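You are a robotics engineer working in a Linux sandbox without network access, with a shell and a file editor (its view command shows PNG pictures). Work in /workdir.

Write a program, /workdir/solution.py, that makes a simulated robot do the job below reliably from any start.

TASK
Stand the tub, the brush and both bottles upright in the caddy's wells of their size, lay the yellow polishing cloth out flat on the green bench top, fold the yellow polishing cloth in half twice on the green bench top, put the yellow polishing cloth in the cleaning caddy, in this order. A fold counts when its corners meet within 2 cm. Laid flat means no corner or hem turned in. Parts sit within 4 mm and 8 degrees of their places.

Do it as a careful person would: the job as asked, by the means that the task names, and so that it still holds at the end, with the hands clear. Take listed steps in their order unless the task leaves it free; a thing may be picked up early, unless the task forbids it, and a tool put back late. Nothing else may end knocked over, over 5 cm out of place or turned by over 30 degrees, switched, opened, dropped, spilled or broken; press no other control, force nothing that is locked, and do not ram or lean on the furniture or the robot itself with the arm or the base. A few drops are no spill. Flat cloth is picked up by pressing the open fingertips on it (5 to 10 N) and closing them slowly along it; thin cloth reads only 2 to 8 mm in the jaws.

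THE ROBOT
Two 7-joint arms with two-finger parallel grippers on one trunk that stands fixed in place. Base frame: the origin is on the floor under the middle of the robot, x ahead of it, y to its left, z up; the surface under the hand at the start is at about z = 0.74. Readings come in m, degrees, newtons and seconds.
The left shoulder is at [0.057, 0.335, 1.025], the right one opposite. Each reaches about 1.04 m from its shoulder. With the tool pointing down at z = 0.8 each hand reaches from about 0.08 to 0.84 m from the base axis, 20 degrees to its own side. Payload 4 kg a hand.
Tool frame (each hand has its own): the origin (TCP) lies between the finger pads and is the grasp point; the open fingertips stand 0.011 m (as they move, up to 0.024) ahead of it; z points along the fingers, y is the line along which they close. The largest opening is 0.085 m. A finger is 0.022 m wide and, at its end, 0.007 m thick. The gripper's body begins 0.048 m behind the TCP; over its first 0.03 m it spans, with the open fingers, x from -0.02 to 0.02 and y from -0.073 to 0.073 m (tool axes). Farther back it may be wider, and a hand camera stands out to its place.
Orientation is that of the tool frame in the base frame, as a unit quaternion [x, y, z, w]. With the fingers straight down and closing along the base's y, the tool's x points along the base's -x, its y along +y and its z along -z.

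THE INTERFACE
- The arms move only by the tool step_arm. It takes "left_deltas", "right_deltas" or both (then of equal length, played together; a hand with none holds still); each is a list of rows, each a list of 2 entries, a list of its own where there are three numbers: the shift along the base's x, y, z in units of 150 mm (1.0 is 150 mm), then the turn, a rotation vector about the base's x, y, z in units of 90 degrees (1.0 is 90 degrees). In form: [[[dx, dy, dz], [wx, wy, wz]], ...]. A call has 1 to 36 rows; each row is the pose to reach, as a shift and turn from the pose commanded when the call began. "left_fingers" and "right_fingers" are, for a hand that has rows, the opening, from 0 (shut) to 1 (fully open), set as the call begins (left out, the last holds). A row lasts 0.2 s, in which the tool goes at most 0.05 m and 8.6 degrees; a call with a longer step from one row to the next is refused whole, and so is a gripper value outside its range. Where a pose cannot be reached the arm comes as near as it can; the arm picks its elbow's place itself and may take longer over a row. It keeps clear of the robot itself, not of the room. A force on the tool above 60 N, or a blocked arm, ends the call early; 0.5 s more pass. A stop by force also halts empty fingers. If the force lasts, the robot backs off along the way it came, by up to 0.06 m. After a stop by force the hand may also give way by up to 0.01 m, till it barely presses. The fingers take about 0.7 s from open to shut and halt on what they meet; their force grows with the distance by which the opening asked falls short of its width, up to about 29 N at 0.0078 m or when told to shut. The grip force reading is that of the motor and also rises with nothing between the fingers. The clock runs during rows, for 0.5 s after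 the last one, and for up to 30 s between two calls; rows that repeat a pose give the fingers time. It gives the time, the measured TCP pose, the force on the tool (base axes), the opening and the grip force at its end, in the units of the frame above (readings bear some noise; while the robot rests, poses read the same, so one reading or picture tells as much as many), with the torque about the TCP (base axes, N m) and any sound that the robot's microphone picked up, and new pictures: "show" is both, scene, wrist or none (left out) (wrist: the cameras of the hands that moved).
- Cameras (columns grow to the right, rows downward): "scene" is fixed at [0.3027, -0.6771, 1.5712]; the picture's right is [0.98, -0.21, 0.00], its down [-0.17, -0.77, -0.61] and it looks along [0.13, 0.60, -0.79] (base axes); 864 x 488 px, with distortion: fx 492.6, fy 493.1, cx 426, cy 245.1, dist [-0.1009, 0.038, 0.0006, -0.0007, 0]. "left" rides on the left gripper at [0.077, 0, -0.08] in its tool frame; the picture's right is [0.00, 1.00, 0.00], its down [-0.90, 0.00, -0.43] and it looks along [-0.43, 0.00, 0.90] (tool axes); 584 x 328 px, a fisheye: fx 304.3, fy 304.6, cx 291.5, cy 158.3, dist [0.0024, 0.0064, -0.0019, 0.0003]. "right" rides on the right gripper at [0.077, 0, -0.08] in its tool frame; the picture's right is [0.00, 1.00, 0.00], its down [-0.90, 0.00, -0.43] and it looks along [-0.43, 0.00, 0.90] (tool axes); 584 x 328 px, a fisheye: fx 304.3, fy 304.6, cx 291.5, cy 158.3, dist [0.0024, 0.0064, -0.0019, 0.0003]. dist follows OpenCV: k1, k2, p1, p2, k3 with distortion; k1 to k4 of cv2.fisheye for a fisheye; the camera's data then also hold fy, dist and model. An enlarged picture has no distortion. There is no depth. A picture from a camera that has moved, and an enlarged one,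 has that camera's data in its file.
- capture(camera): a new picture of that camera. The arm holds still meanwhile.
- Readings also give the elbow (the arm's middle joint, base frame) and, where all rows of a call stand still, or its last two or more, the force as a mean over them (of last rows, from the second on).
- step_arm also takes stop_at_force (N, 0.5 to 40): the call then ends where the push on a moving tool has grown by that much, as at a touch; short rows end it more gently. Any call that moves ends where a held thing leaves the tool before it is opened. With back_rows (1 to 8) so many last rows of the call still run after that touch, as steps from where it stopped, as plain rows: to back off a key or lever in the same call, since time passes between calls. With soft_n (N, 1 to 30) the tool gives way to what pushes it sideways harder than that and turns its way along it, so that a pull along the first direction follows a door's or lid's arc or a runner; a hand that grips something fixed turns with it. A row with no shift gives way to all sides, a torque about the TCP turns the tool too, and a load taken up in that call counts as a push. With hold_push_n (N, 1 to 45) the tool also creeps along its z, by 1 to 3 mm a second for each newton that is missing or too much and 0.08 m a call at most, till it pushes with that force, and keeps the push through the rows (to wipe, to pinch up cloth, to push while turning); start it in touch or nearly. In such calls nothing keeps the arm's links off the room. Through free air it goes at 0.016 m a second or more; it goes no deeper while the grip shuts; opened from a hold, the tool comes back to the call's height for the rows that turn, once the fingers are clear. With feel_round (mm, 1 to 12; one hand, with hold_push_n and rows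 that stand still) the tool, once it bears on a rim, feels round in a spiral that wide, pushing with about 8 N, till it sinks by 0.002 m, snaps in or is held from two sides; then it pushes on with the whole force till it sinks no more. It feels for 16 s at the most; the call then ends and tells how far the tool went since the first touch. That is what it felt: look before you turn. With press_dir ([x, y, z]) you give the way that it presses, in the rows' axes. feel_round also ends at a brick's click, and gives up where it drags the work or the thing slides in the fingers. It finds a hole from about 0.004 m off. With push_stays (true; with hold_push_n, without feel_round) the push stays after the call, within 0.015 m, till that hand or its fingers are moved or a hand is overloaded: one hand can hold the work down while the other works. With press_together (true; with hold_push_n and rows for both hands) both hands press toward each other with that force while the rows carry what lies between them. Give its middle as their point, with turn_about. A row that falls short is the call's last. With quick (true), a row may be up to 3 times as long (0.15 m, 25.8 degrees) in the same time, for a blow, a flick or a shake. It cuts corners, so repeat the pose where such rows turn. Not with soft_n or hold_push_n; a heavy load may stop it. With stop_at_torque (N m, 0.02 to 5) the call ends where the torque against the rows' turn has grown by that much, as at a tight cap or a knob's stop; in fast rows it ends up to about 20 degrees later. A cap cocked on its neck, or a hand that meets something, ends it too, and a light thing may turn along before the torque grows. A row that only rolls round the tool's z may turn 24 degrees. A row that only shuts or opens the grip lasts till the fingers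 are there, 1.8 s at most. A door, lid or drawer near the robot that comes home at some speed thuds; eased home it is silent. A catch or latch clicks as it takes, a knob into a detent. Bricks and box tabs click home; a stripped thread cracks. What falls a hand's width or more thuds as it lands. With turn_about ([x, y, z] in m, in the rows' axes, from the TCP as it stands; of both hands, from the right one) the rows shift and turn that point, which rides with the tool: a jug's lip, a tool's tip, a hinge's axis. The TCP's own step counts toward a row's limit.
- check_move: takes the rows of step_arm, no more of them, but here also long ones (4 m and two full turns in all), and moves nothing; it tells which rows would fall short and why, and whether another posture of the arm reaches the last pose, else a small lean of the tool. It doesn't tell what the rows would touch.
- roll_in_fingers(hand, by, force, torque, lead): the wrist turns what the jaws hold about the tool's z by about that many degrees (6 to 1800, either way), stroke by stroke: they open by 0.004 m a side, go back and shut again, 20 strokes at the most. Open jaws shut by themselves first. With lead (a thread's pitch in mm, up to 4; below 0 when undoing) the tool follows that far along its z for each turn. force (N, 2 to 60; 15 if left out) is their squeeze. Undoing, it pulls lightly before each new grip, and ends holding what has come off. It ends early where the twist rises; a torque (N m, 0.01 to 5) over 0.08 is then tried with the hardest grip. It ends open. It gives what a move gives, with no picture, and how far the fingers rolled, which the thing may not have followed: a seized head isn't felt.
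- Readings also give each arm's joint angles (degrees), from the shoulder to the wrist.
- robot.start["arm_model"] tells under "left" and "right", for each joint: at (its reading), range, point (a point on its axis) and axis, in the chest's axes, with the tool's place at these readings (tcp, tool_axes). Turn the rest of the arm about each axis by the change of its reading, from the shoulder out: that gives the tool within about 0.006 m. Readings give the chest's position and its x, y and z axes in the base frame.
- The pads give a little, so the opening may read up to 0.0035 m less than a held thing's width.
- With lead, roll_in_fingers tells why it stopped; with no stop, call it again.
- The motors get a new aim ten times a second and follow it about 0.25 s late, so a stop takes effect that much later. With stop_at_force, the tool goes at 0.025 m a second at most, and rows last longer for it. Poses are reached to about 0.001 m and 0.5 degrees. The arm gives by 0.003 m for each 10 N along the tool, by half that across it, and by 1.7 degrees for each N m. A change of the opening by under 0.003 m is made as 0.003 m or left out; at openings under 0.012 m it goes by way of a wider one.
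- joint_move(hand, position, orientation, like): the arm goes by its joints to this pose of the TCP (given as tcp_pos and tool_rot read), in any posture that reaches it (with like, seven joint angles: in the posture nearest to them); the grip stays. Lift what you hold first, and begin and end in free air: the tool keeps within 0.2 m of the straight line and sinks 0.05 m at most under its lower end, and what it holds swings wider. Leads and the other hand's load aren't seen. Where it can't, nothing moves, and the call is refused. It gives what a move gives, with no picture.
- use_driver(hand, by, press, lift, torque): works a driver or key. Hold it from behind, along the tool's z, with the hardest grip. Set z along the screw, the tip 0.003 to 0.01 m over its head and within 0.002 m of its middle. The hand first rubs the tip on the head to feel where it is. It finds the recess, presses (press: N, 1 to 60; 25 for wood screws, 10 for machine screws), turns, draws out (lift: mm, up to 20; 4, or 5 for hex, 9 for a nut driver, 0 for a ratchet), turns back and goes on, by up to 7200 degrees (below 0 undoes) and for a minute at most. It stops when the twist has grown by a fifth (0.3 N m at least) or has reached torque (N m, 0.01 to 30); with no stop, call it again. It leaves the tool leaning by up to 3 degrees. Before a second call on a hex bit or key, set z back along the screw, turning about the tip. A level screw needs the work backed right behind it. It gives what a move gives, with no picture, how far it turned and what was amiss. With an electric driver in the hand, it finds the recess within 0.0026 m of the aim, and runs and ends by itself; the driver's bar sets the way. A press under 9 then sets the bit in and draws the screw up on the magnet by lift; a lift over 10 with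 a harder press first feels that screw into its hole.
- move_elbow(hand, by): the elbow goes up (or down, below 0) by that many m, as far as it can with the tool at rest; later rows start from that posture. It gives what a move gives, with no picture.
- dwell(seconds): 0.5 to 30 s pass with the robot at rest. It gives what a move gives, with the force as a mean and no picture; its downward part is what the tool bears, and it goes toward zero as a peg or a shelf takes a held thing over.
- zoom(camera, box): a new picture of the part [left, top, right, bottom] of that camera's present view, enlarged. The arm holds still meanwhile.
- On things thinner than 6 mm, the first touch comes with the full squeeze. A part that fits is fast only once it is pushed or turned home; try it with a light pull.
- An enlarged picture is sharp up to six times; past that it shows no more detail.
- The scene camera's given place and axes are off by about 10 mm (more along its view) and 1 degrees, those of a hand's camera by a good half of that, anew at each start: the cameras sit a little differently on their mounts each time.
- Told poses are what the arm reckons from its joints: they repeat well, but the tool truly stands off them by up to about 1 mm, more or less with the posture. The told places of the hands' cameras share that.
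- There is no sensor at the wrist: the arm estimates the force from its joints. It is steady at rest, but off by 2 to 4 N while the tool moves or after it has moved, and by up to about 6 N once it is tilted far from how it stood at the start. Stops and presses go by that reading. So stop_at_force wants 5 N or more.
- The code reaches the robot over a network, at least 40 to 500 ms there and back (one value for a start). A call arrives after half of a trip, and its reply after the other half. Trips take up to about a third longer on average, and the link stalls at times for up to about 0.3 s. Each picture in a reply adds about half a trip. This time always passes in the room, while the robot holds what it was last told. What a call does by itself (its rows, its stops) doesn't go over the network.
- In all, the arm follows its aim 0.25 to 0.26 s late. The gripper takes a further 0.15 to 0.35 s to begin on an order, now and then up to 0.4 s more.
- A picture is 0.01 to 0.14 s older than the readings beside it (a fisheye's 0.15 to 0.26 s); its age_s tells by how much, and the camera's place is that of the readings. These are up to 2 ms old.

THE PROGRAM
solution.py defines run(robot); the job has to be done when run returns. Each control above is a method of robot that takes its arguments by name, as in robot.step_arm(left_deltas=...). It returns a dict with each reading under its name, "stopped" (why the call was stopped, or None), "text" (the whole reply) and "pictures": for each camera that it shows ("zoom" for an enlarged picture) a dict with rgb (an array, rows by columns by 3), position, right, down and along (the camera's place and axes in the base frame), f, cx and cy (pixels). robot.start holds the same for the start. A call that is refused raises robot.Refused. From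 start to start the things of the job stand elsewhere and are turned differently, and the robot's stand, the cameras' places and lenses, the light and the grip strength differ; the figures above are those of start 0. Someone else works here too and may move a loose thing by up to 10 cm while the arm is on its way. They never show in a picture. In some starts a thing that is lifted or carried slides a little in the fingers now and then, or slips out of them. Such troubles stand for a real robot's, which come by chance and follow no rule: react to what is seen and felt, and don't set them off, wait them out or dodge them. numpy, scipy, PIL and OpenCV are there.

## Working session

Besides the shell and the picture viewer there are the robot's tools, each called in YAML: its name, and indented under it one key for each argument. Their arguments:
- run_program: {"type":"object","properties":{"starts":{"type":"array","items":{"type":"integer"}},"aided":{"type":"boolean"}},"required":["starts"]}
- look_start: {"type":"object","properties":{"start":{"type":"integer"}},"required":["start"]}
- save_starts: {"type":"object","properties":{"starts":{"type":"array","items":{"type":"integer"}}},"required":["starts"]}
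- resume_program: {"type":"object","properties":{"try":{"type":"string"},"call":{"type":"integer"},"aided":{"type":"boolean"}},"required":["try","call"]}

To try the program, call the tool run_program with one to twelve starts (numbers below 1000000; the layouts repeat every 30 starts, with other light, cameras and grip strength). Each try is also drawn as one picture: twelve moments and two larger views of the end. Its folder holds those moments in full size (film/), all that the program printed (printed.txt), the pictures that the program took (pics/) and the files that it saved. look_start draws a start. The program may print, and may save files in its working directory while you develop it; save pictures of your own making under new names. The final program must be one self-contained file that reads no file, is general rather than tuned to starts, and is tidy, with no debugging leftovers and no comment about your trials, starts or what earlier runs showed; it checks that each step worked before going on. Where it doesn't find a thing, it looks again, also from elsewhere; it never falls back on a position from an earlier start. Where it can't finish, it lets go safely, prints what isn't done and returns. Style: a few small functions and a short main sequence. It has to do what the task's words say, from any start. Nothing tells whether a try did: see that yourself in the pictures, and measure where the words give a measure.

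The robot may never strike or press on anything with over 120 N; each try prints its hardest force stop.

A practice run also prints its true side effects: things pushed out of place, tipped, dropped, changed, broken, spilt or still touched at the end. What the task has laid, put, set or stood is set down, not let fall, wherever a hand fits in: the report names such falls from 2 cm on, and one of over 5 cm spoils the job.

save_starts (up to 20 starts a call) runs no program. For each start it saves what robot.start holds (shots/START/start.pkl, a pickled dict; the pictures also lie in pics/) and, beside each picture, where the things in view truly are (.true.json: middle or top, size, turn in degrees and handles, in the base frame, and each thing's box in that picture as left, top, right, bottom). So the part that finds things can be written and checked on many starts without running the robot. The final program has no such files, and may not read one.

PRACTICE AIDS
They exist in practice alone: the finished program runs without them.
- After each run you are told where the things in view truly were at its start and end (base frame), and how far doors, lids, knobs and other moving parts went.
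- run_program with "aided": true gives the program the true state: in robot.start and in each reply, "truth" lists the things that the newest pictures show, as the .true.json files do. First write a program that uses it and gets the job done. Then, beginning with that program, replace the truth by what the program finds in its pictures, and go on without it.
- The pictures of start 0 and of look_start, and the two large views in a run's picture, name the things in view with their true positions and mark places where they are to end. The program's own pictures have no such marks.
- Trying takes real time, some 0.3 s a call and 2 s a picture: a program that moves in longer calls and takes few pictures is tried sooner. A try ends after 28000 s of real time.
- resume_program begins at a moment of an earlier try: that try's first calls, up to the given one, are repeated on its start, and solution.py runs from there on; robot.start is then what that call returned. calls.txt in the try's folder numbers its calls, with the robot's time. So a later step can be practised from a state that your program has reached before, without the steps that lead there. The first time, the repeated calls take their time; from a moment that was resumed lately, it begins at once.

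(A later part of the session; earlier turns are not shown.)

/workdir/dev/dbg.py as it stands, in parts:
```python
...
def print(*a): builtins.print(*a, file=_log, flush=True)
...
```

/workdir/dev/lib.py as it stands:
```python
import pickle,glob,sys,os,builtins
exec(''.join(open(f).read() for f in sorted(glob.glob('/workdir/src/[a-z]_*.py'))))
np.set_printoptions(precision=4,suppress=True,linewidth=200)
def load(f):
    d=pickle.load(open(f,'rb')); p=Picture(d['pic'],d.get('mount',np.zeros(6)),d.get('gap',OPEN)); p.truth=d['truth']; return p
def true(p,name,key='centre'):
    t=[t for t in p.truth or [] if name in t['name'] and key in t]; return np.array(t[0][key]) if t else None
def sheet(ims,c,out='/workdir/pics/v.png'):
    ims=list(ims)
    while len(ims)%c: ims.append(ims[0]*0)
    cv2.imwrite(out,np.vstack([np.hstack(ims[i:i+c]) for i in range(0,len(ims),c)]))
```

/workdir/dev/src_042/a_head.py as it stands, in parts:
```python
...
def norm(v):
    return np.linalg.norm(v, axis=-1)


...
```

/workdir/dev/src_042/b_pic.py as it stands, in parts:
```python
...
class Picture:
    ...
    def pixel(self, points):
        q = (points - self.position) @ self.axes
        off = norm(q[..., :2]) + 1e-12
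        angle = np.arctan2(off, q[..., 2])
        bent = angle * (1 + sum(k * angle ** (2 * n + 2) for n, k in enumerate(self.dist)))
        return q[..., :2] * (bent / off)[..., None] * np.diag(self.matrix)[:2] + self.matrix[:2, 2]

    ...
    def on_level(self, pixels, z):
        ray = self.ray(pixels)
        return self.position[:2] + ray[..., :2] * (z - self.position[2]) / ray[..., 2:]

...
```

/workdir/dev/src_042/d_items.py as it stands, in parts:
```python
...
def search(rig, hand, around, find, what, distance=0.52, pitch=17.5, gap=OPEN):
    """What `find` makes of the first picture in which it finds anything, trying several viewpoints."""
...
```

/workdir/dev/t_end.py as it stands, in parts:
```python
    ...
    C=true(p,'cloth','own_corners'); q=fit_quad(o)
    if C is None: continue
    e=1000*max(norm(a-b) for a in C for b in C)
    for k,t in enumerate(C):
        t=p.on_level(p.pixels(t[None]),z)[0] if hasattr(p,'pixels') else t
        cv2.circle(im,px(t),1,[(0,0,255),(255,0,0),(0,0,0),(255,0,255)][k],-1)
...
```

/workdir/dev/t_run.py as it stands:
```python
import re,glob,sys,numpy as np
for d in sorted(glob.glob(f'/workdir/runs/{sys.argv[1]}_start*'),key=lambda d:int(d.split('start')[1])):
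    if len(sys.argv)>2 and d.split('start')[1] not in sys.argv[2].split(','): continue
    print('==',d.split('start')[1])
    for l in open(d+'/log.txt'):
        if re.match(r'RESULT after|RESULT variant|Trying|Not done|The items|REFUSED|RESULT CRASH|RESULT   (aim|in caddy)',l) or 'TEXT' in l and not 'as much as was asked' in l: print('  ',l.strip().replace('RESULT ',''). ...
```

```bash
cd /workdir && cat > dev/score.py <<'E'
# score.py NNN : reads runs/NNN_ends.txt (start: corners) -> max distances
import sys,re,numpy as np
for l in open(f'/workdir/runs/{sys.argv[1]}_ends.txt'):
    s,c=l.split(':'); C=np.array(eval(c)); D=np.linalg.norm(C[:,None]-C,axis=2); P=np.linalg.norm(C[:,None,:2]-C[:,:2],axis=2); i,j=np.unravel_index(D.argmax(),D.shape)
    print(s,'3D %.0f (c%d-c%d) plan %.0f'%(1000*D.max(),i,j,1000*P.max()),'rel c0',*[np.int32(np.round(1000*(C[k]-C[0]))) for k in (3,1,2)],'z0 %.0f'%(1000*C[0,2]-740))
E
cat > runs/052_ends.txt <<'E'
150:[[0.641, 0.061, 0.761], [0.641, 0.065, 0.765], [0.64, 0.067, 0.767], [0.641, 0.065, 0.756]]
151:[[0.548, 0.08, 0.766], [0.547, 0.088, 0.774], [0.545, 0.081, 0.764], [0.55, 0.085, 0.763]]
152:[[0.592, 0.067, 0.757], [0.589, 0.07, 0.766], [0.578, 0.068, 0.759], [0.591, 0.072, 0.754]]
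153:[[0.656, 0.135, 0.765], [0.652, 0.14, 0.77], [0.651, 0.137, 0.77], [0.656, 0.145, 0.769]]
154:[[0.541, 0.044, 0.771], [0.537, 0.053, 0.784], [0.537, 0.041, 0.773], [0.543, 0.045, 0.77]]
155:[[0.657, 0.148, 0.772], [0.656, 0.151, 0.778], [0.653, 0.142, 0.769], [0.658, 0.153, 0.768]]
156:[[0.649, 0.158, 0.785], [0.648, 0.153, 0.777], [0.647, 0.148, 0.765], [0.651, 0.161, 0.783]]
157:[[0.545, 0.135, 0.762], [0.54, 0.14, 0.774], [0.454, 0.17, 0.759], [0.542, 0.16, 0.777]]
158:[[0.7, 0.117, 0.751], [0.7, 0.124, 0.76], [0.686, 0.12, 0.755], [0.703, 0.134, 0.756]]
159:[[0.604, 0.11, 0.752], [0.605, 0.112, 0.754], [0.599, 0.112, 0.766], [0.603, 0.117, 0.748]]
160:[[0.539, 0.229, 0.77], [0.535, 0.234, 0.775], [0.535, 0.225, 0.764], [0.54, 0.233, 0.768]]
161:[[0.658, 0.187, 0.767], [0.658, 0.192, 0.777], [0.651, 0.19, 0.763], [0.658, 0.194, 0.762]]
E
python3 dev/score.py 052; python3 dev/t_run.py 052 | cut -c1-150; grep -h "pinched" runs/052_start1*/log.txt | head -0; for s in 150 151 152 153 154 155 156 157 158 159 160 161; do echo $s $(grep pinched runs/052_start$s/log.txt | tail -2 | cut -c18-); done; ls runs/052_start150
```

```text
150 3D 11 (c2-c3) plan 6 rel c0 [ 0  4 -5] [0 4 4] [-1  6  6] z0 21
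151 3D 12 (c1-c2) plan 8 rel c0 [ 2  5 -3] [-1  8  8] [-3  1 -2] z0 26
152 3D 14 (c2-c3) plan 14 rel c0 [-1  5 -3] [-3  3  9] [-14   1   2] z0 17
153 3D 11 (c0-c3) plan 10 rel c0 [ 0 10  4] [-4  5  5] [-5  2  5] z0 25
154 3D 17 (c1-c3) plan 12 rel c0 [ 2  1 -1] [-4  9 13] [-4 -3  2] z0 31
155 3D 13 (c1-c2) plan 12 rel c0 [ 1  5 -4] [-1  3  6] [-4 -6 -3] z0 32
156 3D 23 (c2-c3) plan 14 rel c0 [ 2  3 -2] [-1 -5 -8] [ -2 -10 -20] z0 45
157 3D 98 (c0-c2) plan 97 rel c0 [-3 25 15] [-5  5 12] [-91  35  -3] z0 22
158 3D 22 (c2-c3) plan 22 rel c0 [ 3 17  5] [0 7 9] [-14   3   4] z0 11
159 3D 19 (c2-c3) plan 7 rel c0 [-1  7 -4] [1 2 2] [-5  2 14] z0 12
160 3D 14 (c1-c2) plan 9 rel c0 [ 1  4 -2] [-4  5  5] [-4 -4 -6] z0 30
161 3D 16 (c1-c2) plan 8 rel c0 [ 0  7 -5] [ 0  5 10] [-7  3 -4] z0 27
== 150
   after 0 30 [165 232 228  44] [25 39 24 19]
   after 1 31 [282 283 315 308] [ 8  4 11 12]
   after 2 32 [311 308 308 310] [4 5 5 4]
   after 3 33 [310 154 317 154] [1 7 5 1]
     aim [[2, 0]]
     aim [[0, -2]]
   after 4 37 [156 154 155 155] [2 2 3 2]
   after 5 41 [161 154 160 152] [2 6 7 2]
     in caddy [-44 -63] [110 104]
   The items stand in their wells and the folded cloth lies in the caddy.
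== 151
   after 0 30 [160 230 231  48] [21 39 24 19]
   after 1 31 [288 307 317 305] [19  7  6 10]
   after 2 32 [312 311 311 311] [6 6 7 3]
   after 3 33 [157 312 155 318] [2 1 5 5]
     aim [[0, 2]]
     aim [[1, 1]]
   after 4 37 [155 159 157 158] [2 2 3 1]
   after 5 41 [164 151 161 146] [3 5 6 2]
     in caddy [-41 -70] [110 102]
   The items stand in their wells and the folded cloth lies in the caddy.
== 152
   after 0 30 [167 219 215  55] [23 25 20 20]
   after 1 31 [276 297 315 313] [10  8  9 12]
   after 2 32 [314 310 310 311] [6 5 5 4]
   after 3 33 [157 312 154 320] [1 1 6 5]
     aim [[0, 0]]
     aim [[-5, -8]]
   after 4 37 [158 160 156 162] [5 3 3 1]
   after 5 41 [162 144 160 155] [1 2 4 1]
     in caddy [-44 -78] [108  97]
   The items stand in their wells and the folded cloth lies in the caddy.
== 153
   after 0 29 [175 224 212  47] [27 26 23 20]
   after 1 30 [271 303 324 311] [11 11  8 10]
   after 2 31 [310 309 314 309] [ 5 10  3  4]
   after 3 32 [313 154 318 156] [1 5 4 1]
     aim [[0, 3]]
     aim [[8, 0]]
   after 4 36 [155 160 158 159] [2 2 2 2]
   after 5 40 [162 147 157 138] [3 4 2 3]
     in caddy [-34 -72] [111  97]
   The items stand in their wells and the folded cloth lies in the caddy.
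== 154
   after 0 32 [170 225 219  47] [26 29 23 20]
   after 1 35 [297 299 313 313] [ 8  4  7 11]
   after 2 36 [316 302 309 308] [3 9 3 7]
   after 3 37 [156 313 154 318] [1 2 8 5]
     aim [[0, 5]]
     aim [[0, -1]]
   after 4 41 [154 159 159 161] [2 2 3 3]
   after 5 45 [167 153 159 146] [3 6 4 6]
     in caddy [-39 -72] [112 107]
   The items stand in their wells and the folded cloth lies in the caddy.
== 155
   after 0 29 [173 222 212  48] [26 27 23 20]
   after 1 30 [280 283 318 314] [ 5  4 11 14]
   after 2 31 [313 309 310 312] [8 5 6 4]
   after 3 32 [311 154 320 157] [0 6 6 1]
     aim [[0, 2]]
     aim [[-4, -2]]
   after 4 36 [158 159 156 159] [3 2 4 2]
   after 5 40 [166 152 157 143] [3 4 5 2]
     in caddy [-42 -69] [110 107]
   The items stand in their wells and the folded cloth lies in the caddy.
== 156
   after 0 29 [171 223 214  52] [25 27 22 21]
   after 1 30 [280 304 311 297] [13  8  5 11]
   after 2 31 [313 312 305 302] [4 8 9 4]
   after 3 32 [156 311 155 317] [1 1 6 5]
     aim [[-1, 6]]
     aim [[-2, -5]]
   after 4 36 [158 156 157 155] [1 1 3 3]
   after 5 40 [169 142 156 140] [1 6 6 2]
     in caddy [-30 -73] [112 100]
   The items stand in their wells and the folded cloth lies in the caddy.
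== 157
   after 0 30 [172 220 213  48] [26 25 21 20]
   after 1 31 [272 298 286 308] [ 7  7  9 10]
   after 2 32 [313 311 301 303] [6 7 8 4]
   after 3 33 [156 308 153 319] [2 2 8 7]
     aim [[1, 7]]
     aim [[0, 0]]
   after 4 37 [158 155 156 161] [2 3 3 3]
   after 5 41 [164 140 157 138] [7 5 6 1]
     in caddy [-32 -70] [109 102]
   The items stand in their wells and the folded cloth lies in the caddy.
== 158
   after 0 30 [171 221 215  49] [25 25 22 20]
   after 1 31 [282 307 318 302] [13  7  6 12]
   after 2 32 [310 311 315 309] [5 7 5 4]
   after 3 33 [314 154 317 156] [1 5 5 1]
     aim [[0, 4]]
     aim [[-10, -8]]
   after 4 37 [158 159 157 153] [4 2 3 3]
   after 5 41 [162 146 161 147] [2 5 6 4]
     in caddy [-39 -78] [114  99]
   The items stand in their wells and the folded cloth lies in the caddy.
== 159
   after 0 29 [174 219 211  50] [25 29 20 20]
   after 1 30 [285 302 317 306] [ 6  5 11 19]
   after 2 31 [312 312 313 311] [3 5 6 3]
   after 3 32 [311 155 322 157] [1 6 7 2]
     aim [[-1, 7]]
     aim [[-9, -3]]
   after 4 36 [165 159 156 157] [8 3 2 3]
   after 5 40 [165 137 160 153] [0 5 4 2]
     in caddy [-42 -82] [107  97]
   The items stand in their wells and the folded cloth lies in the caddy.
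== 160
   after 0 30 [171 222 217  49] [24 28 22 20]
   after 1 31 [278 284 317 309] [17  5  9 12]
   after 2 32 [315 315 305 303] [7 7 6 4]
   after 3 33 [311 155 320 158] [ 1 10  5  1]
     aim [[2, 9]]
     aim [[2, 1]]
   after 4 37 [162 159 159 162] [8 2 5 4]
   after 5 41 [166 141 159 143] [1 4 2 2]
     in caddy [-33 -77] [111  96]
   The items stand in their wells and the folded cloth lies in the caddy.
== 161
   after 0 29 [170 223 217  47] [25 28 22 20]
   after 1 30 [283 306 311 304] [14  7  8 10]
   after 2 31 [315 314 300 296] [8 9 7 4]
   after 2 32 [310 310 313 310] [10  6  2 11]
   after 3 33 [311 154 318 155] [1 9 3 2]
     aim [[-1, 9]]
     aim [[3, 0]]
   after 4 37 [158 157 157 161] [3 2 4 2]
   after 5 41 [162 143 162 149] [2 4 5 2]
     in caddy [-36 -70] [113  98]
   The items stand in their wells and the folded cloth lies in the caddy.
150 [0.0056, 0.0039] [0.0067, 0.0112]
151 [0.0072, 0.0108] [0.0068, 0.01]
152 [0.0048, 0.0024] [0.006, 0.0083]
153 [0.0054, 0.0116] [0.0068, 0.0112]
154 [0.0052, 0.0032] [0.0108, 0.0148]
155 [0.0053, 0.0076] [0.0069, 0.006]
156 [0.0076, 0.0036] [0.006, 0.0076]
157 [0.0084, 0.0128] [0.008, 0.0076]
158 [0.008, 0.0032] [0.0092, 0.0068]
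159 [0.0079, 0.0036] [0.0048, 0.0067]
160 [0.0053, 0.0045] [0.0053, 0.0107]
161 [0.0099, 0.0032] [0.0061, 0.0109]
001_search.pkl
002_calibrate.pkl
003_calibrate.pkl
004_calibrate.pkl
005_calibrate.pkl
006_search.pkl
007_calibrate.pkl
008_calibrate.pkl
009_calibrate.pkl
010_calibrate.pkl
011_search.pkl
012_locate_item.pkl
013_locate_item.pkl
014_sight_well.pkl
015_search.pkl
016_locate_item.pkl
017_locate_item.pkl
018_sight_well.pkl
019_search.pkl
020_locate_item.pkl
021_locate_item.pkl
022_sight_well.pkl
023_search.pkl
024_locate_item.pkl
025_locate_item.pkl
026_sight_well.pkl
027_search.pkl
028_stow_items.pkl
029_search.pkl
030_search.pkl
031_search.pkl
032_search.pkl
033_search.pkl
034_sight_corner.pkl
035_sight_corner.pkl
036_search.pkl
037_search.pkl
038_search.pkl
039_stow.pkl
040_search.pkl
041_search.pkl
042_search.pkl
calls.txt
film
film.png
log.txt
pics
printed.txt
solution.py
```

```bash
cd /workdir && python3 - <<'E'
s=open('dev/t_end.py').read()
s=s.replace("    if C is None: continue\n    e=1000*max(norm(a-b) for a in C for b in C)","    if C is None: C=[]\n    e=1000*max([0]+[norm(a-b) for a in C for b in C])")
s=s.replace("t=p.on_level(p.pixels(t[None]),z)[0] if hasattr(p,'pixels') else t","t=p.on_level(p.pixel(t[None]),z)[0]")
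open('dev/t_end.py','w').write(s)
E
S=4 python3 dev/t_end.py 052 >/dev/null; cp pics/v.png pics/a.png; python3 dev/t_end.py 052 > /dev/null; python3 -c "
import cv2,numpy as np
cv2.imwrite('pics/v.png',np.vstack([cv2.imread('pics/a.png'),cv2.imread('pics/v.png')]))"
```

```text
(no output)
```

View /workdir/pics/v.png

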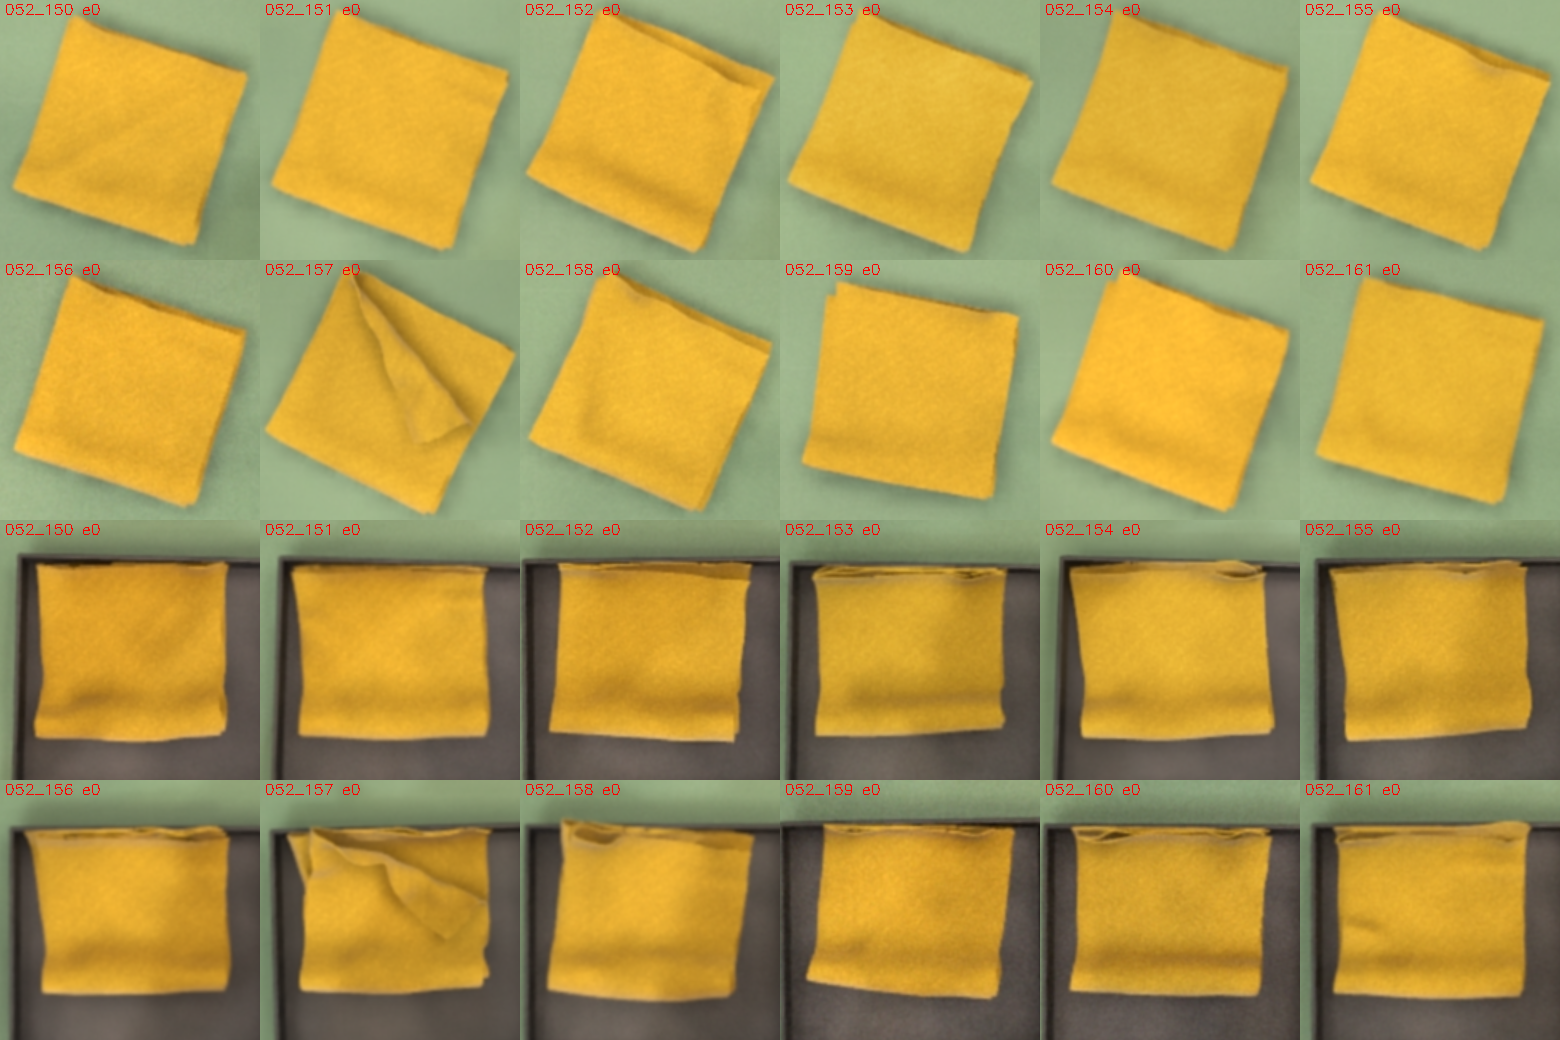

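```bash
cd /workdir && cat > dev/t_f8.py <<'E'
# flip pinch: finger faces relative to the hems against the outcome
import re,glob,sys,numpy as np
rows=[]
for r in sys.argv[1:]:
  for d in sorted(glob.glob(f'/workdir/runs/{r}_start*'),key=lambda d:int(d.split('start')[1])):
    T=open(d+'/log.txt').read(); m=re.search(r"\['pinch', 'fold_again'\]",T)
    if not m: continue
    pics=lambda s:[np.array(eval(x)) for x in re.findall(r"pic \d+ \w+ \[.*?\] (\[\[.*?\]\])",s)]
    if not pics(T[:m.start()]): continue
    C=pics(T[:m.start()])[-1]; rest=T[m.start():]
    a=C[0]+C[3]-C[1]-C[2]; a[2]=0; a/=np.linalg.norm(a); v=np.array([-a[1],a[0],0]); B=np.array([a,v]).T
    L=re.findall(r"t=([\d.]+) \['pinch', 'fold_again'\] s \| l \[(.*?)\] .*\| r \[(.*?)\] F(\[.*?\]) g([\d.]+)/(\d+)",rest); H=np.array(L[1][2].split(),float); G=float(L[1][4])
    if "_corner" not in rest or "stroke" not in rest or " pic " not in rest[rest.find("stroke"):]: continue
    i=rest.find("['far_corner'" if 'far_corner' in rest else "['sight_corner'"); M=pics(rest[rest.rfind('#',0,i):])[0]; E=pics(rest[rest.find("['stroke'"):])[0]
    g=float(re.findall(r"\['carry', 'fold_again'\] s .*?g([\d.]+)/.*g([\d.]+)/",rest)[0][1])
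    h1,h2=1000*(H-C[1])@B,1000*(H-C[2])@B; lost=1000*np.linalg.norm(M[2]-M[1]); e=1000*max(np.linalg.norm(p-q) for p in E for q in E)
    rows.append((h2[0]+G/2,f"{d.split('/')[-1].replace('start',''):8s} G{G:.0f} c2 out{h2[0]-G/2:5.1f} in{h2[0]+G/2:5.1f} lat{h2[1]:3.0f} | c1 out{h1[0]-G/2:5.1f} in{h1[0]+G/2:5.1f} lat{h1[1]:3.0f} z{1000*C[1][2]-740:3.0f}| g{g:5.1f} c2-c1{lost:4.0f} {'LOST' if lost>25 else '    '} end {e:.0f}"))
for r in sorted(rows): print(r[1])
E
python3 dev/t_f8.py 042 043 044 047 048 049 050 051
```

```text
050_11   G2 c2 out 11.3 in 12.9 lat 12 | c1 out  6.5 in  8.1 lat 17 z  1| g  1.6 c2-c1 114 LOST end 145
050_4    G3 c2 out 13.4 in 16.6 lat 11 | c1 out  8.6 in 11.8 lat 13 z  2| g  3.2 c2-c1  12      end 13
050_14   G4 c2 out 13.4 in 17.0 lat 11 | c1 out 11.1 in 14.7 lat 15 z  2| g  3.6 c2-c1  11      end 13
050_3    G3 c2 out 14.5 in 17.7 lat 13 | c1 out  9.3 in 12.5 lat 16 z  1| g  3.2 c2-c1  32 LOST end 14
050_8    G3 c2 out 14.7 in 17.9 lat 13 | c1 out  9.8 in 13.0 lat 17 z  5| g  3.2 c2-c1  20      end 13
048_4    G4 c2 out 14.8 in 18.3 lat  9 | c1 out 12.5 in 16.0 lat 13 z  3| g  3.2 c2-c1  11      end 19
042_149  G4 c2 out 15.2 in 19.2 lat 11 | c1 out 14.4 in 18.4 lat 16 z  1| g  3.6 c2-c1   5      end 16
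048_3    G5 c2 out 14.9 in 19.7 lat 13 | c1 out 10.8 in 15.6 lat 16 z  1| g  4.8 c2-c1   6      end 11
043_23   G3 c2 out 16.6 in 19.8 lat 16 | c1 out 13.3 in 16.5 lat 19 z  1| g  3.2 c2-c1  10      end 18
051_23   G5 c2 out 14.6 in 19.9 lat 18 | c1 out  9.2 in 14.5 lat 18 z  3| g  4.6 c2-c1   6      end 12
051_4    G3 c2 out 16.9 in 20.1 lat 18 | c1 out 10.9 in 14.1 lat 20 z  2| g  2.8 c2-c1  18      end 14
044_23   G3 c2 out 17.0 in 20.2 lat 15 | c1 out  9.0 in 12.2 lat 17 z  1| g  3.2 c2-c1  15      end 16
043_11   G3 c2 out 17.2 in 20.4 lat 14 | c1 out 10.9 in 14.1 lat 14 z  3| g  3.2 c2-c1  26 LOST end 20
050_23   G10 c2 out 11.2 in 20.7 lat 15 | c1 out  7.3 in 16.8 lat 17 z  1| g  9.5 c2-c1 117 LOST end 16
048_11   G8 c2 out 13.1 in 20.7 lat 11 | c1 out 10.2 in 17.8 lat 14 z  1| g  7.2 c2-c1   7      end 16
042_134  G4 c2 out 16.7 in 20.7 lat 11 | c1 out 14.5 in 18.5 lat 14 z  1| g  3.6 c2-c1   5      end 13
050_5    G4 c2 out 16.8 in 20.8 lat 10 | c1 out 11.3 in 15.3 lat 13 z  1| g  4.0 c2-c1   4      end 14
049_6    G3 c2 out 18.6 in 21.2 lat 13 | c1 out 16.0 in 18.6 lat 14 z  1| g  2.6 c2-c1  89 LOST end 106
042_123  G8 c2 out 13.3 in 21.3 lat  9 | c1 out 12.4 in 20.4 lat 18 z  4| g  3.2 c2-c1   7      end 12
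049_18   G7 c2 out 14.3 in 21.4 lat 12 | c1 out 11.4 in 18.5 lat 14 z  1| g  7.1 c2-c1   4      end 15
049_22   G5 c2 out 16.2 in 21.5 lat 13 | c1 out 12.3 in 17.6 lat 15 z  1| g  2.9 c2-c1  28 LOST end 10
051_17   G9 c2 out 12.5 in 21.7 lat 19 | c1 out  7.2 in 16.4 lat 24 z  1| g  9.2 c2-c1  16      end 16
050_24   G12 c2 out 10.3 in 21.9 lat  8 | c1 out  9.0 in 20.6 lat 12 z  2| g  4.0 c2-c1  12      end 28
043_13   G6 c2 out 16.9 in 22.5 lat 14 | c1 out 12.7 in 18.3 lat 17 z  1| g  5.3 c2-c1   6      end 17
049_12   G4 c2 out 18.1 in 22.6 lat 15 | c1 out 10.8 in 15.3 lat 14 z  3| g  4.5 c2-c1   4      end 11
051_3    G11 c2 out 11.9 in 22.7 lat 16 | c1 out  6.1 in 16.9 lat 21 z  1| g 10.3 c2-c1  18      end 16
050_17   G11 c2 out 11.6 in 22.8 lat 15 | c1 out  8.7 in 19.9 lat 17 z  1| g 11.2 c2-c1   8      end 18
051_15   G3 c2 out 19.8 in 22.8 lat 13 | c1 out 16.8 in 19.8 lat 18 z  1| g  2.2 c2-c1  20      end 17
048_8    G4 c2 out 18.5 in 22.9 lat 12 | c1 out 12.1 in 16.5 lat 15 z  1| g  2.4 c2-c1   6      end 18
049_19   G4 c2 out 18.5 in 22.9 lat 13 | c1 out 12.5 in 16.9 lat 15 z  1| g  3.6 c2-c1   7      end 15
042_140  G4 c2 out 19.2 in 22.9 lat 10 | c1 out 15.0 in 18.7 lat 15 z  1| g  3.7 c2-c1  10      end 17
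049_15   G3 c2 out 19.7 in 23.0 lat 12 | c1 out 13.5 in 16.8 lat 17 z  1| g  3.3 c2-c1  23      end 24
043_24   G7 c2 out 16.2 in 23.0 lat  7 | c1 out 11.3 in 18.1 lat 12 z  2| g  4.4 c2-c1   6      end 20
048_9    G4 c2 out 18.9 in 23.0 lat 10 | c1 out 14.1 in 18.2 lat 15 z  1| g  3.7 c2-c1   5      end 16
049_2    G7 c2 out 16.3 in 23.1 lat 12 | c1 out 13.6 in 20.4 lat 16 z  1| g  4.8 c2-c1   5      end 14
049_21   G5 c2 out 18.0 in 23.3 lat  9 | c1 out 13.4 in 18.7 lat 16 z  1| g  4.2 c2-c1   7      end 14
048_24   G8 c2 out 15.3 in 23.3 lat 11 | c1 out 11.8 in 19.8 lat 12 z  1| g  7.6 c2-c1   6      end 19
048_10   G8 c2 out 15.9 in 23.5 lat 11 | c1 out 14.0 in 21.6 lat 17 z  1| g  5.6 c2-c1   7      end 16
043_3    G9 c2 out 14.7 in 23.6 lat 14 | c1 out 10.5 in 19.4 lat 17 z  1| g  4.8 c2-c1   6      end 17
050_6    G10 c2 out 13.8 in 23.7 lat 15 | c1 out  7.5 in 17.4 lat 15 z  3| g  9.0 c2-c1  16      end 11
043_4    G8 c2 out 16.0 in 24.0 lat 10 | c1 out 11.2 in 19.2 lat 11 z  1| g  7.7 c2-c1   6      end 21
051_5    G7 c2 out 16.9 in 24.2 lat 16 | c1 out 13.6 in 20.9 lat 19 z  1| g  4.0 c2-c1   6      end 14
051_6    G8 c2 out 15.9 in 24.2 lat 17 | c1 out 13.6 in 21.9 lat 20 z  1| g  4.8 c2-c1   6      end 13
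043_10   G4 c2 out 20.3 in 24.3 lat 14 | c1 out 15.4 in 19.4 lat 19 z  1| g  4.0 c2-c1   9      end 18
042_138  G10 c2 out 14.5 in 24.4 lat 11 | c1 out 11.1 in 21.0 lat 17 z  4| g  9.6 c2-c1  79 LOST end 15
044_8    G3 c2 out 21.3 in 24.5 lat 12 | c1 out 15.2 in 18.4 lat 14 z  1| g  3.2 c2-c1  21      end 25
048_23   G8 c2 out 16.8 in 24.5 lat 17 | c1 out 11.1 in 18.8 lat 19 z  2| g  4.9 c2-c1   7      end 15
048_13   G11 c2 out 13.4 in 24.6 lat 15 | c1 out  9.0 in 20.2 lat 15 z  3| g 11.2 c2-c1 127 LOST end 13
044_4    G10 c2 out 15.2 in 24.7 lat 10 | c1 out 10.0 in 19.5 lat 12 z  2| g  9.1 c2-c1   3      end 15
044_3    G8 c2 out 16.9 in 24.8 lat 11 | c1 out 13.3 in 21.2 lat 15 z  1| g  5.3 c2-c1   9      end 16
043_16   G8 c2 out 17.3 in 24.9 lat 13 | c1 out 12.7 in 20.3 lat 16 z  1| g  4.6 c2-c1   9      end 14
050_10   G12 c2 out 12.5 in 24.9 lat 13 | c1 out  9.0 in 21.4 lat 17 z  1| g 12.0 c2-c1  10      end 15
049_20   G7 c2 out 18.1 in 24.9 lat 13 | c1 out 14.6 in 21.4 lat 17 z  1| g  4.4 c2-c1   8      end 16
044_13   G6 c2 out 18.9 in 25.2 lat 16 | c1 out 13.5 in 19.8 lat 16 z  3| g  5.6 c2-c1   8      end 11
044_16   G3 c2 out 21.8 in 25.2 lat 11 | c1 out 16.3 in 19.7 lat 15 z  1| g  3.0 c2-c1   9      end 14
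051_14   G11 c2 out 14.5 in 25.4 lat 15 | c1 out 13.1 in 24.0 lat 19 z  1| g  4.4 c2-c1   6      end 17
042_136  G8 c2 out 17.6 in 25.5 lat 12 | c1 out 11.2 in 19.1 lat 15 z  1| g  3.5 c2-c1   4      end 23
042_145  G8 c2 out 17.0 in 25.5 lat  7 | c1 out 13.6 in 22.1 lat 13 z  1| g  4.1 c2-c1  11      end 19
043_9    G8 c2 out 17.6 in 25.7 lat 13 | c1 out 13.7 in 21.8 lat 15 z  1| g  4.1 c2-c1   6      end 19
042_130  G10 c2 out 15.8 in 25.7 lat 14 | c1 out 11.6 in 21.5 lat 16 z  1| g  9.6 c2-c1 111 LOST end 15
043_17   G8 c2 out 18.2 in 25.8 lat 13 | c1 out 14.6 in 22.2 lat 17 z  1| g  3.6 c2-c1   8      end 17
044_9    G8 c2 out 17.7 in 25.8 lat  9 | c1 out 14.7 in 22.8 lat 14 z  1| g  4.4 c2-c1   9      end 16
048_17   G8 c2 out 18.3 in 25.9 lat 18 | c1 out  9.9 in 17.5 lat 15 z  4| g  7.3 c2-c1  20      end 17
042_121  G4 c2 out 22.5 in 26.1 lat 12 | c1 out 17.1 in 20.7 lat 16 z  1| g  2.9 c2-c1  91 LOST end 18
043_8    G8 c2 out 18.2 in 26.2 lat 11 | c1 out 12.3 in 20.3 lat 15 z  1| g  8.0 c2-c1   9      end 20
051_11   G11 c2 out 15.0 in 26.2 lat 17 | c1 out  8.4 in 19.6 lat 14 z  3| g 10.8 c2-c1  19      end 15
042_122  G10 c2 out 15.9 in 26.3 lat 16 | c1 out 10.5 in 20.9 lat 16 z  3| g  9.9 c2-c1  10      end 13
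048_14   G10 c2 out 16.4 in 26.4 lat 12 | c1 out 13.2 in 23.2 lat 15 z  3| g 10.0 c2-c1  68 LOST end 25
044_11   G12 c2 out 14.1 in 26.5 lat  9 | c1 out  9.3 in 21.7 lat 14 z  1| g 12.4 c2-c1 130 LOST end 14
044_24   G8 c2 out 18.3 in 26.7 lat 10 | c1 out 14.4 in 22.8 lat 12 z  3| g  6.0 c2-c1   6      end 25
044_14   G12 c2 out 15.1 in 26.7 lat 11 | c1 out 13.1 in 24.7 lat 14 z  1| g 11.6 c2-c1  11      end 13
048_16   G9 c2 out 18.3 in 27.0 lat 14 | c1 out 13.2 in 21.9 lat 16 z  1| g  8.4 c2-c1   9      end 17
051_24   G11 c2 out 15.8 in 27.0 lat 16 | c1 out 12.5 in 23.7 lat 19 z  2| g 10.8 c2-c1 106 LOST end 16
042_139  G10 c2 out 17.5 in 27.1 lat 14 | c1 out 11.4 in 21.0 lat 16 z  1| g  4.4 c2-c1   5      end 16
051_10   G12 c2 out 14.9 in 27.3 lat 16 | c1 out 12.0 in 24.4 lat 21 z  1| g 12.4 c2-c1  20      end 19
043_14   G12 c2 out 15.3 in 27.4 lat 11 | c1 out 10.3 in 22.4 lat 15 z  1| g 12.1 c2-c1 112 LOST end 27
044_10   G3 c2 out 25.0 in 27.8 lat 13 | c1 out 18.8 in 21.6 lat 19 z  1| g  2.4 c2-c1  40 LOST end 25
049_7    G11 c2 out 16.6 in 27.9 lat 11 | c1 out 10.8 in 22.1 lat 15 z  1| g  9.1 c2-c1  19      end 15
049_1    G11 c2 out 17.0 in 28.2 lat 11 | c1 out 13.7 in 24.9 lat 15 z  1| g 11.2 c2-c1  81 LOST end 17
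044_17   G10 c2 out 19.5 in 29.6 lat 12 | c1 out 12.1 in 22.2 lat 15 z  1| g 10.1 c2-c1 106 LOST end 14
047_11   G31 c2 out  6.5 in 37.2 lat 11 | c1 out  1.3 in 32.0 lat 13 z  1| g  3.2 c2-c1  16      end 84
047_4    G32 c2 out  6.0 in 37.8 lat  7 | c1 out  0.1 in 31.9 lat 12 z 14| g  3.5 c2-c1   5      end 19
047_24   G32 c2 out  7.1 in 38.7 lat  6 | c1 out  4.4 in 36.0 lat 10 z  3| g  4.0 c2-c1   9      end 24
047_13   G32 c2 out  7.3 in 38.8 lat 15 | c1 out  3.4 in 34.9 lat 16 z  2| g 10.5 c2-c1   9      end 12
047_23   G32 c2 out  7.0 in 38.8 lat 18 | c1 out  0.7 in 32.5 lat 18 z  3| g 10.1 c2-c1  14      end 15
047_3    G31 c2 out  8.4 in 39.1 lat 12 | c1 out  2.7 in 33.4 lat 13 z  2| g  3.2 c2-c1  17      end 13
047_14   G33 c2 out  7.4 in 40.2 lat 11 | c1 out  4.2 in 37.0 lat 14 z  1| g  6.5 c2-c1   9      end 15
047_16   G31 c2 out  9.7 in 40.5 lat 10 | c1 out  5.4 in 36.2 lat 16 z  1| g  3.0 c2-c1   6      end 12
047_8    G30 c2 out 11.5 in 41.5 lat 12 | c1 out  6.0 in 36.0 lat 15 z  1| g  5.6 c2-c1   7      end 15
047_17   G30 c2 out 11.5 in 42.0 lat 13 | c1 out  6.1 in 36.6 lat 16 z  1| g  2.8 c2-c1  32 LOST end 15
047_10   G32 c2 out 11.4 in 43.0 lat 14 | c1 out  5.6 in 37.2 lat 19 z  1| g  3.2 c2-c1  19      end 26
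```

```bash
cd /workdir && sed -i 's/H=np.array(L\[1\]\[2\].split(),float); G=float(L\[1\]\[4\])/H=np.array(L[0][2].split(),float); G=float(L[0][4])/' dev/t_f8.py && python3 dev/t_f8.py 042 043 044 048 049 050 051
```

```text
050_11   G47 c2 out-14.2 in 33.1 lat  9 | c1 out-19.1 in 28.2 lat 14 z  1| g  1.6 c2-c1 114 LOST end 145
048_11   G42 c2 out -7.6 in 34.4 lat 10 | c1 out-10.5 in 31.5 lat 12 z  1| g  7.2 c2-c1   7      end 16
042_123  G40 c2 out -4.6 in 35.7 lat  8 | c1 out -5.5 in 34.8 lat 17 z  4| g  3.2 c2-c1   7      end 12
048_4    G41 c2 out -5.5 in 35.8 lat  8 | c1 out -7.8 in 33.5 lat 11 z  3| g  3.2 c2-c1  11      end 19
049_18   G40 c2 out -4.3 in 36.0 lat 10 | c1 out -7.2 in 33.1 lat 12 z  1| g  7.1 c2-c1   4      end 15
050_14   G46 c2 out-10.4 in 36.0 lat 10 | c1 out-12.7 in 33.7 lat 14 z  2| g  3.6 c2-c1  11      end 13
050_23   G46 c2 out -9.4 in 36.1 lat 14 | c1 out-13.2 in 32.3 lat 15 z  1| g  9.5 c2-c1 117 LOST end 16
051_23   G43 c2 out -6.5 in 36.2 lat 17 | c1 out-11.9 in 30.8 lat 17 z  3| g  4.6 c2-c1   6      end 12
050_24   G46 c2 out -9.6 in 36.4 lat  7 | c1 out-10.9 in 35.1 lat 10 z  2| g  4.0 c2-c1  12      end 28
051_3    G43 c2 out -6.3 in 36.5 lat 15 | c1 out-12.1 in 30.7 lat 19 z  1| g 10.3 c2-c1  18      end 16
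050_3    G46 c2 out -9.4 in 36.6 lat 12 | c1 out-14.5 in 31.5 lat 14 z  1| g  3.2 c2-c1  32 LOST end 14
050_4    G45 c2 out -8.4 in 36.7 lat 10 | c1 out-13.2 in 31.9 lat 11 z  2| g  3.2 c2-c1  12      end 13
048_3    G40 c2 out -3.5 in 36.9 lat 12 | c1 out -7.7 in 32.7 lat 14 z  1| g  4.8 c2-c1   6      end 11
050_8    G46 c2 out -8.4 in 37.2 lat 12 | c1 out-13.3 in 32.3 lat 17 z  5| g  3.2 c2-c1  20      end 13
043_3    G40 c2 out -2.8 in 37.2 lat 13 | c1 out -7.0 in 33.0 lat 15 z  1| g  4.8 c2-c1   6      end 17
051_17   G43 c2 out -5.6 in 37.2 lat 18 | c1 out-10.8 in 32.0 lat 23 z  1| g  9.2 c2-c1  16      end 16
042_149  G41 c2 out -3.5 in 37.3 lat  9 | c1 out -4.3 in 36.5 lat 15 z  1| g  3.6 c2-c1   5      end 16
048_13   G41 c2 out -3.9 in 37.4 lat 14 | c1 out -8.3 in 33.0 lat 14 z  3| g 11.2 c2-c1 127 LOST end 13
043_23   G40 c2 out -2.7 in 37.6 lat 14 | c1 out -6.0 in 34.3 lat 17 z  1| g  3.2 c2-c1  10      end 18
050_17   G46 c2 out -8.1 in 37.8 lat 13 | c1 out-11.0 in 34.9 lat 15 z  1| g 11.2 c2-c1   8      end 18
049_2    G41 c2 out -2.9 in 37.9 lat 10 | c1 out -5.6 in 35.2 lat 15 z  1| g  4.8 c2-c1   5      end 14
049_22   G41 c2 out -2.9 in 37.9 lat 12 | c1 out -6.7 in 34.1 lat 13 z  1| g  2.9 c2-c1  28 LOST end 10
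042_134  G40 c2 out -2.3 in 38.1 lat 10 | c1 out -4.5 in 35.9 lat 13 z  1| g  3.6 c2-c1   5      end 13
048_10   G41 c2 out -2.9 in 38.3 lat 10 | c1 out -4.9 in 36.3 lat 15 z  1| g  5.6 c2-c1   7      end 16
043_11   G42 c2 out -3.2 in 38.3 lat 11 | c1 out -9.5 in 32.0 lat 11 z  3| g  3.2 c2-c1  26 LOST end 20
048_24   G40 c2 out -2.0 in 38.4 lat 10 | c1 out -5.5 in 34.9 lat 11 z  1| g  7.6 c2-c1   6      end 19
048_8    G40 c2 out -1.9 in 38.5 lat 12 | c1 out -8.3 in 32.1 lat 15 z  1| g  2.4 c2-c1   6      end 18
049_19   G40 c2 out -1.8 in 38.6 lat 12 | c1 out -7.9 in 32.5 lat 14 z  1| g  3.6 c2-c1   7      end 15
042_138  G40 c2 out -1.4 in 38.6 lat 10 | c1 out -4.7 in 35.3 lat 16 z  4| g  9.6 c2-c1  79 LOST end 15
048_23   G41 c2 out -2.6 in 38.7 lat 15 | c1 out -8.3 in 33.0 lat 16 z  2| g  4.9 c2-c1   7      end 15
051_4    G42 c2 out -3.6 in 38.7 lat 17 | c1 out -9.6 in 32.7 lat 19 z  2| g  2.8 c2-c1  18      end 14
043_24   G40 c2 out -1.0 in 39.0 lat  7 | c1 out -5.9 in 34.1 lat 11 z  2| g  4.4 c2-c1   6      end 20
043_13   G41 c2 out -1.7 in 39.2 lat 13 | c1 out -5.9 in 35.0 lat 16 z  1| g  5.3 c2-c1   6      end 17
051_11   G44 c2 out -4.5 in 39.4 lat 16 | c1 out-11.1 in 32.8 lat 13 z  3| g 10.8 c2-c1  19      end 15
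049_21   G41 c2 out -1.6 in 39.4 lat  8 | c1 out -6.2 in 34.8 lat 15 z  1| g  4.2 c2-c1   7      end 14
050_5    G46 c2 out -6.5 in 39.5 lat  8 | c1 out-12.0 in 34.0 lat 11 z  1| g  4.0 c2-c1   4      end 14
043_4    G40 c2 out -0.4 in 39.5 lat  9 | c1 out -5.2 in 34.7 lat 11 z  1| g  7.7 c2-c1   6      end 21
048_14   G42 c2 out -2.4 in 39.6 lat 11 | c1 out -5.6 in 36.4 lat 14 z  3| g 10.0 c2-c1  68 LOST end 25
051_10   G43 c2 out -2.9 in 39.9 lat 14 | c1 out -5.9 in 36.9 lat 19 z  1| g 12.4 c2-c1  20      end 19
043_16   G40 c2 out -0.4 in 39.9 lat 11 | c1 out -5.0 in 35.3 lat 15 z  1| g  4.6 c2-c1   9      end 14
050_6    G46 c2 out -6.5 in 39.9 lat 13 | c1 out-12.9 in 33.5 lat 13 z  3| g  9.0 c2-c1  16      end 11
051_24   G42 c2 out -2.0 in 40.0 lat 15 | c1 out -5.2 in 36.8 lat 18 z  2| g 10.8 c2-c1 106 LOST end 16
048_17   G41 c2 out -0.8 in 40.1 lat 17 | c1 out -9.3 in 31.6 lat 14 z  4| g  7.3 c2-c1  20      end 17
050_10   G46 c2 out -6.3 in 40.1 lat 11 | c1 out -9.9 in 36.5 lat 15 z  1| g 12.0 c2-c1  10      end 15
048_16   G41 c2 out -1.3 in 40.1 lat 13 | c1 out -6.4 in 35.0 lat 15 z  1| g  8.4 c2-c1   9      end 17
042_130  G40 c2 out -0.1 in 40.2 lat 12 | c1 out -4.3 in 36.0 lat 15 z  1| g  9.6 c2-c1 111 LOST end 15
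043_14   G41 c2 out -0.6 in 40.2 lat 10 | c1 out -5.5 in 35.3 lat 14 z  1| g 12.1 c2-c1 112 LOST end 27
051_5    G43 c2 out -2.9 in 40.2 lat 15 | c1 out -6.1 in 37.0 lat 18 z  1| g  4.0 c2-c1   6      end 14
051_6    G44 c2 out -4.0 in 40.2 lat 16 | c1 out -6.3 in 37.9 lat 20 z  1| g  4.8 c2-c1   6      end 13
049_6    G42 c2 out -1.2 in 40.4 lat 12 | c1 out -3.8 in 37.8 lat 13 z  1| g  2.6 c2-c1  89 LOST end 106
049_7    G41 c2 out -0.8 in 40.5 lat 10 | c1 out -6.7 in 34.6 lat 14 z  1| g  9.1 c2-c1  19      end 15
048_9    G41 c2 out -0.6 in 40.5 lat  9 | c1 out -5.5 in 35.6 lat 14 z  1| g  3.7 c2-c1   5      end 16
042_145  G41 c2 out -0.2 in 40.5 lat  6 | c1 out -3.6 in 37.1 lat 12 z  1| g  4.1 c2-c1  11      end 19
049_1    G42 c2 out -1.9 in 40.5 lat 10 | c1 out -5.1 in 37.3 lat 13 z  1| g 11.2 c2-c1  81 LOST end 17
049_15   G41 c2 out -0.9 in 40.5 lat 10 | c1 out -7.0 in 34.4 lat 15 z  1| g  3.3 c2-c1  23      end 24
042_122  G40 c2 out  0.3 in 40.6 lat 15 | c1 out -5.1 in 35.2 lat 15 z  3| g  9.9 c2-c1  10      end 13
051_14   G44 c2 out -3.7 in 40.7 lat 14 | c1 out -5.1 in 39.3 lat 18 z  1| g  4.4 c2-c1   6      end 17
043_17   G40 c2 out  0.4 in 40.7 lat 12 | c1 out -3.2 in 37.1 lat 16 z  1| g  3.6 c2-c1   8      end 17
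043_9    G41 c2 out  0.1 in 40.8 lat 12 | c1 out -3.7 in 37.0 lat 13 z  1| g  4.1 c2-c1   6      end 19
049_20   G42 c2 out -1.1 in 40.9 lat 13 | c1 out -4.6 in 37.4 lat 17 z  1| g  4.4 c2-c1   8      end 16
044_4    G44 c2 out -3.1 in 41.0 lat 10 | c1 out -8.2 in 35.9 lat 12 z  2| g  9.1 c2-c1   3      end 15
042_139  G40 c2 out  0.9 in 41.2 lat 13 | c1 out -5.1 in 35.2 lat 15 z  1| g  4.4 c2-c1   5      end 16
049_12   G42 c2 out -0.1 in 41.4 lat 14 | c1 out -7.4 in 34.1 lat 13 z  3| g  4.5 c2-c1   4      end 11
042_136  G41 c2 out  0.7 in 41.4 lat 11 | c1 out -5.7 in 35.0 lat 14 z  1| g  3.5 c2-c1   4      end 23
044_11   G45 c2 out -3.2 in 41.7 lat  8 | c1 out -8.1 in 36.8 lat 12 z  1| g 12.4 c2-c1 130 LOST end 14
042_140  G40 c2 out  1.5 in 41.8 lat  8 | c1 out -2.8 in 37.5 lat 14 z  1| g  3.7 c2-c1  10      end 17
043_8    G41 c2 out  1.0 in 41.8 lat  9 | c1 out -4.9 in 35.9 lat 13 z  1| g  8.0 c2-c1   9      end 20
044_3    G44 c2 out -1.9 in 42.0 lat 10 | c1 out -5.5 in 38.4 lat 14 z  1| g  5.3 c2-c1   9      end 16
044_23   G45 c2 out -2.8 in 42.0 lat 14 | c1 out-10.7 in 34.1 lat 15 z  1| g  3.2 c2-c1  15      end 16
044_14   G45 c2 out -2.7 in 42.2 lat 11 | c1 out -4.6 in 40.3 lat 13 z  1| g 11.6 c2-c1  11      end 13
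042_121  G40 c2 out  2.5 in 42.6 lat 11 | c1 out -2.9 in 37.2 lat 14 z  1| g  2.9 c2-c1  91 LOST end 18
043_10   G40 c2 out  2.6 in 43.0 lat 13 | c1 out -2.3 in 38.1 lat 17 z  1| g  4.0 c2-c1   9      end 18
051_15   G44 c2 out -0.2 in 43.5 lat 12 | c1 out -3.2 in 40.5 lat 17 z  1| g  2.2 c2-c1  20      end 17
044_9    G45 c2 out -1.2 in 43.9 lat  8 | c1 out -4.2 in 40.9 lat 13 z  1| g  4.4 c2-c1   9      end 16
044_24   G44 c2 out -0.2 in 44.2 lat  9 | c1 out -4.0 in 40.4 lat 11 z  3| g  6.0 c2-c1   6      end 25
044_8    G44 c2 out  0.6 in 45.0 lat 11 | c1 out -5.5 in 38.9 lat 13 z  1| g  3.2 c2-c1  21      end 25
044_13   G45 c2 out  0.1 in 45.2 lat 15 | c1 out -5.3 in 39.8 lat 15 z  3| g  5.6 c2-c1   8      end 11
044_16   G45 c2 out  0.8 in 46.0 lat 10 | c1 out -4.7 in 40.5 lat 13 z  1| g  3.0 c2-c1   9      end 14
044_17   G44 c2 out  1.9 in 46.4 lat 11 | c1 out -5.5 in 39.0 lat 14 z  1| g 10.1 c2-c1 106 LOST end 14
044_10   G44 c2 out  3.6 in 48.0 lat 12 | c1 out -2.5 in 41.9 lat 17 z  1| g  2.4 c2-c1  40 LOST end 25
```

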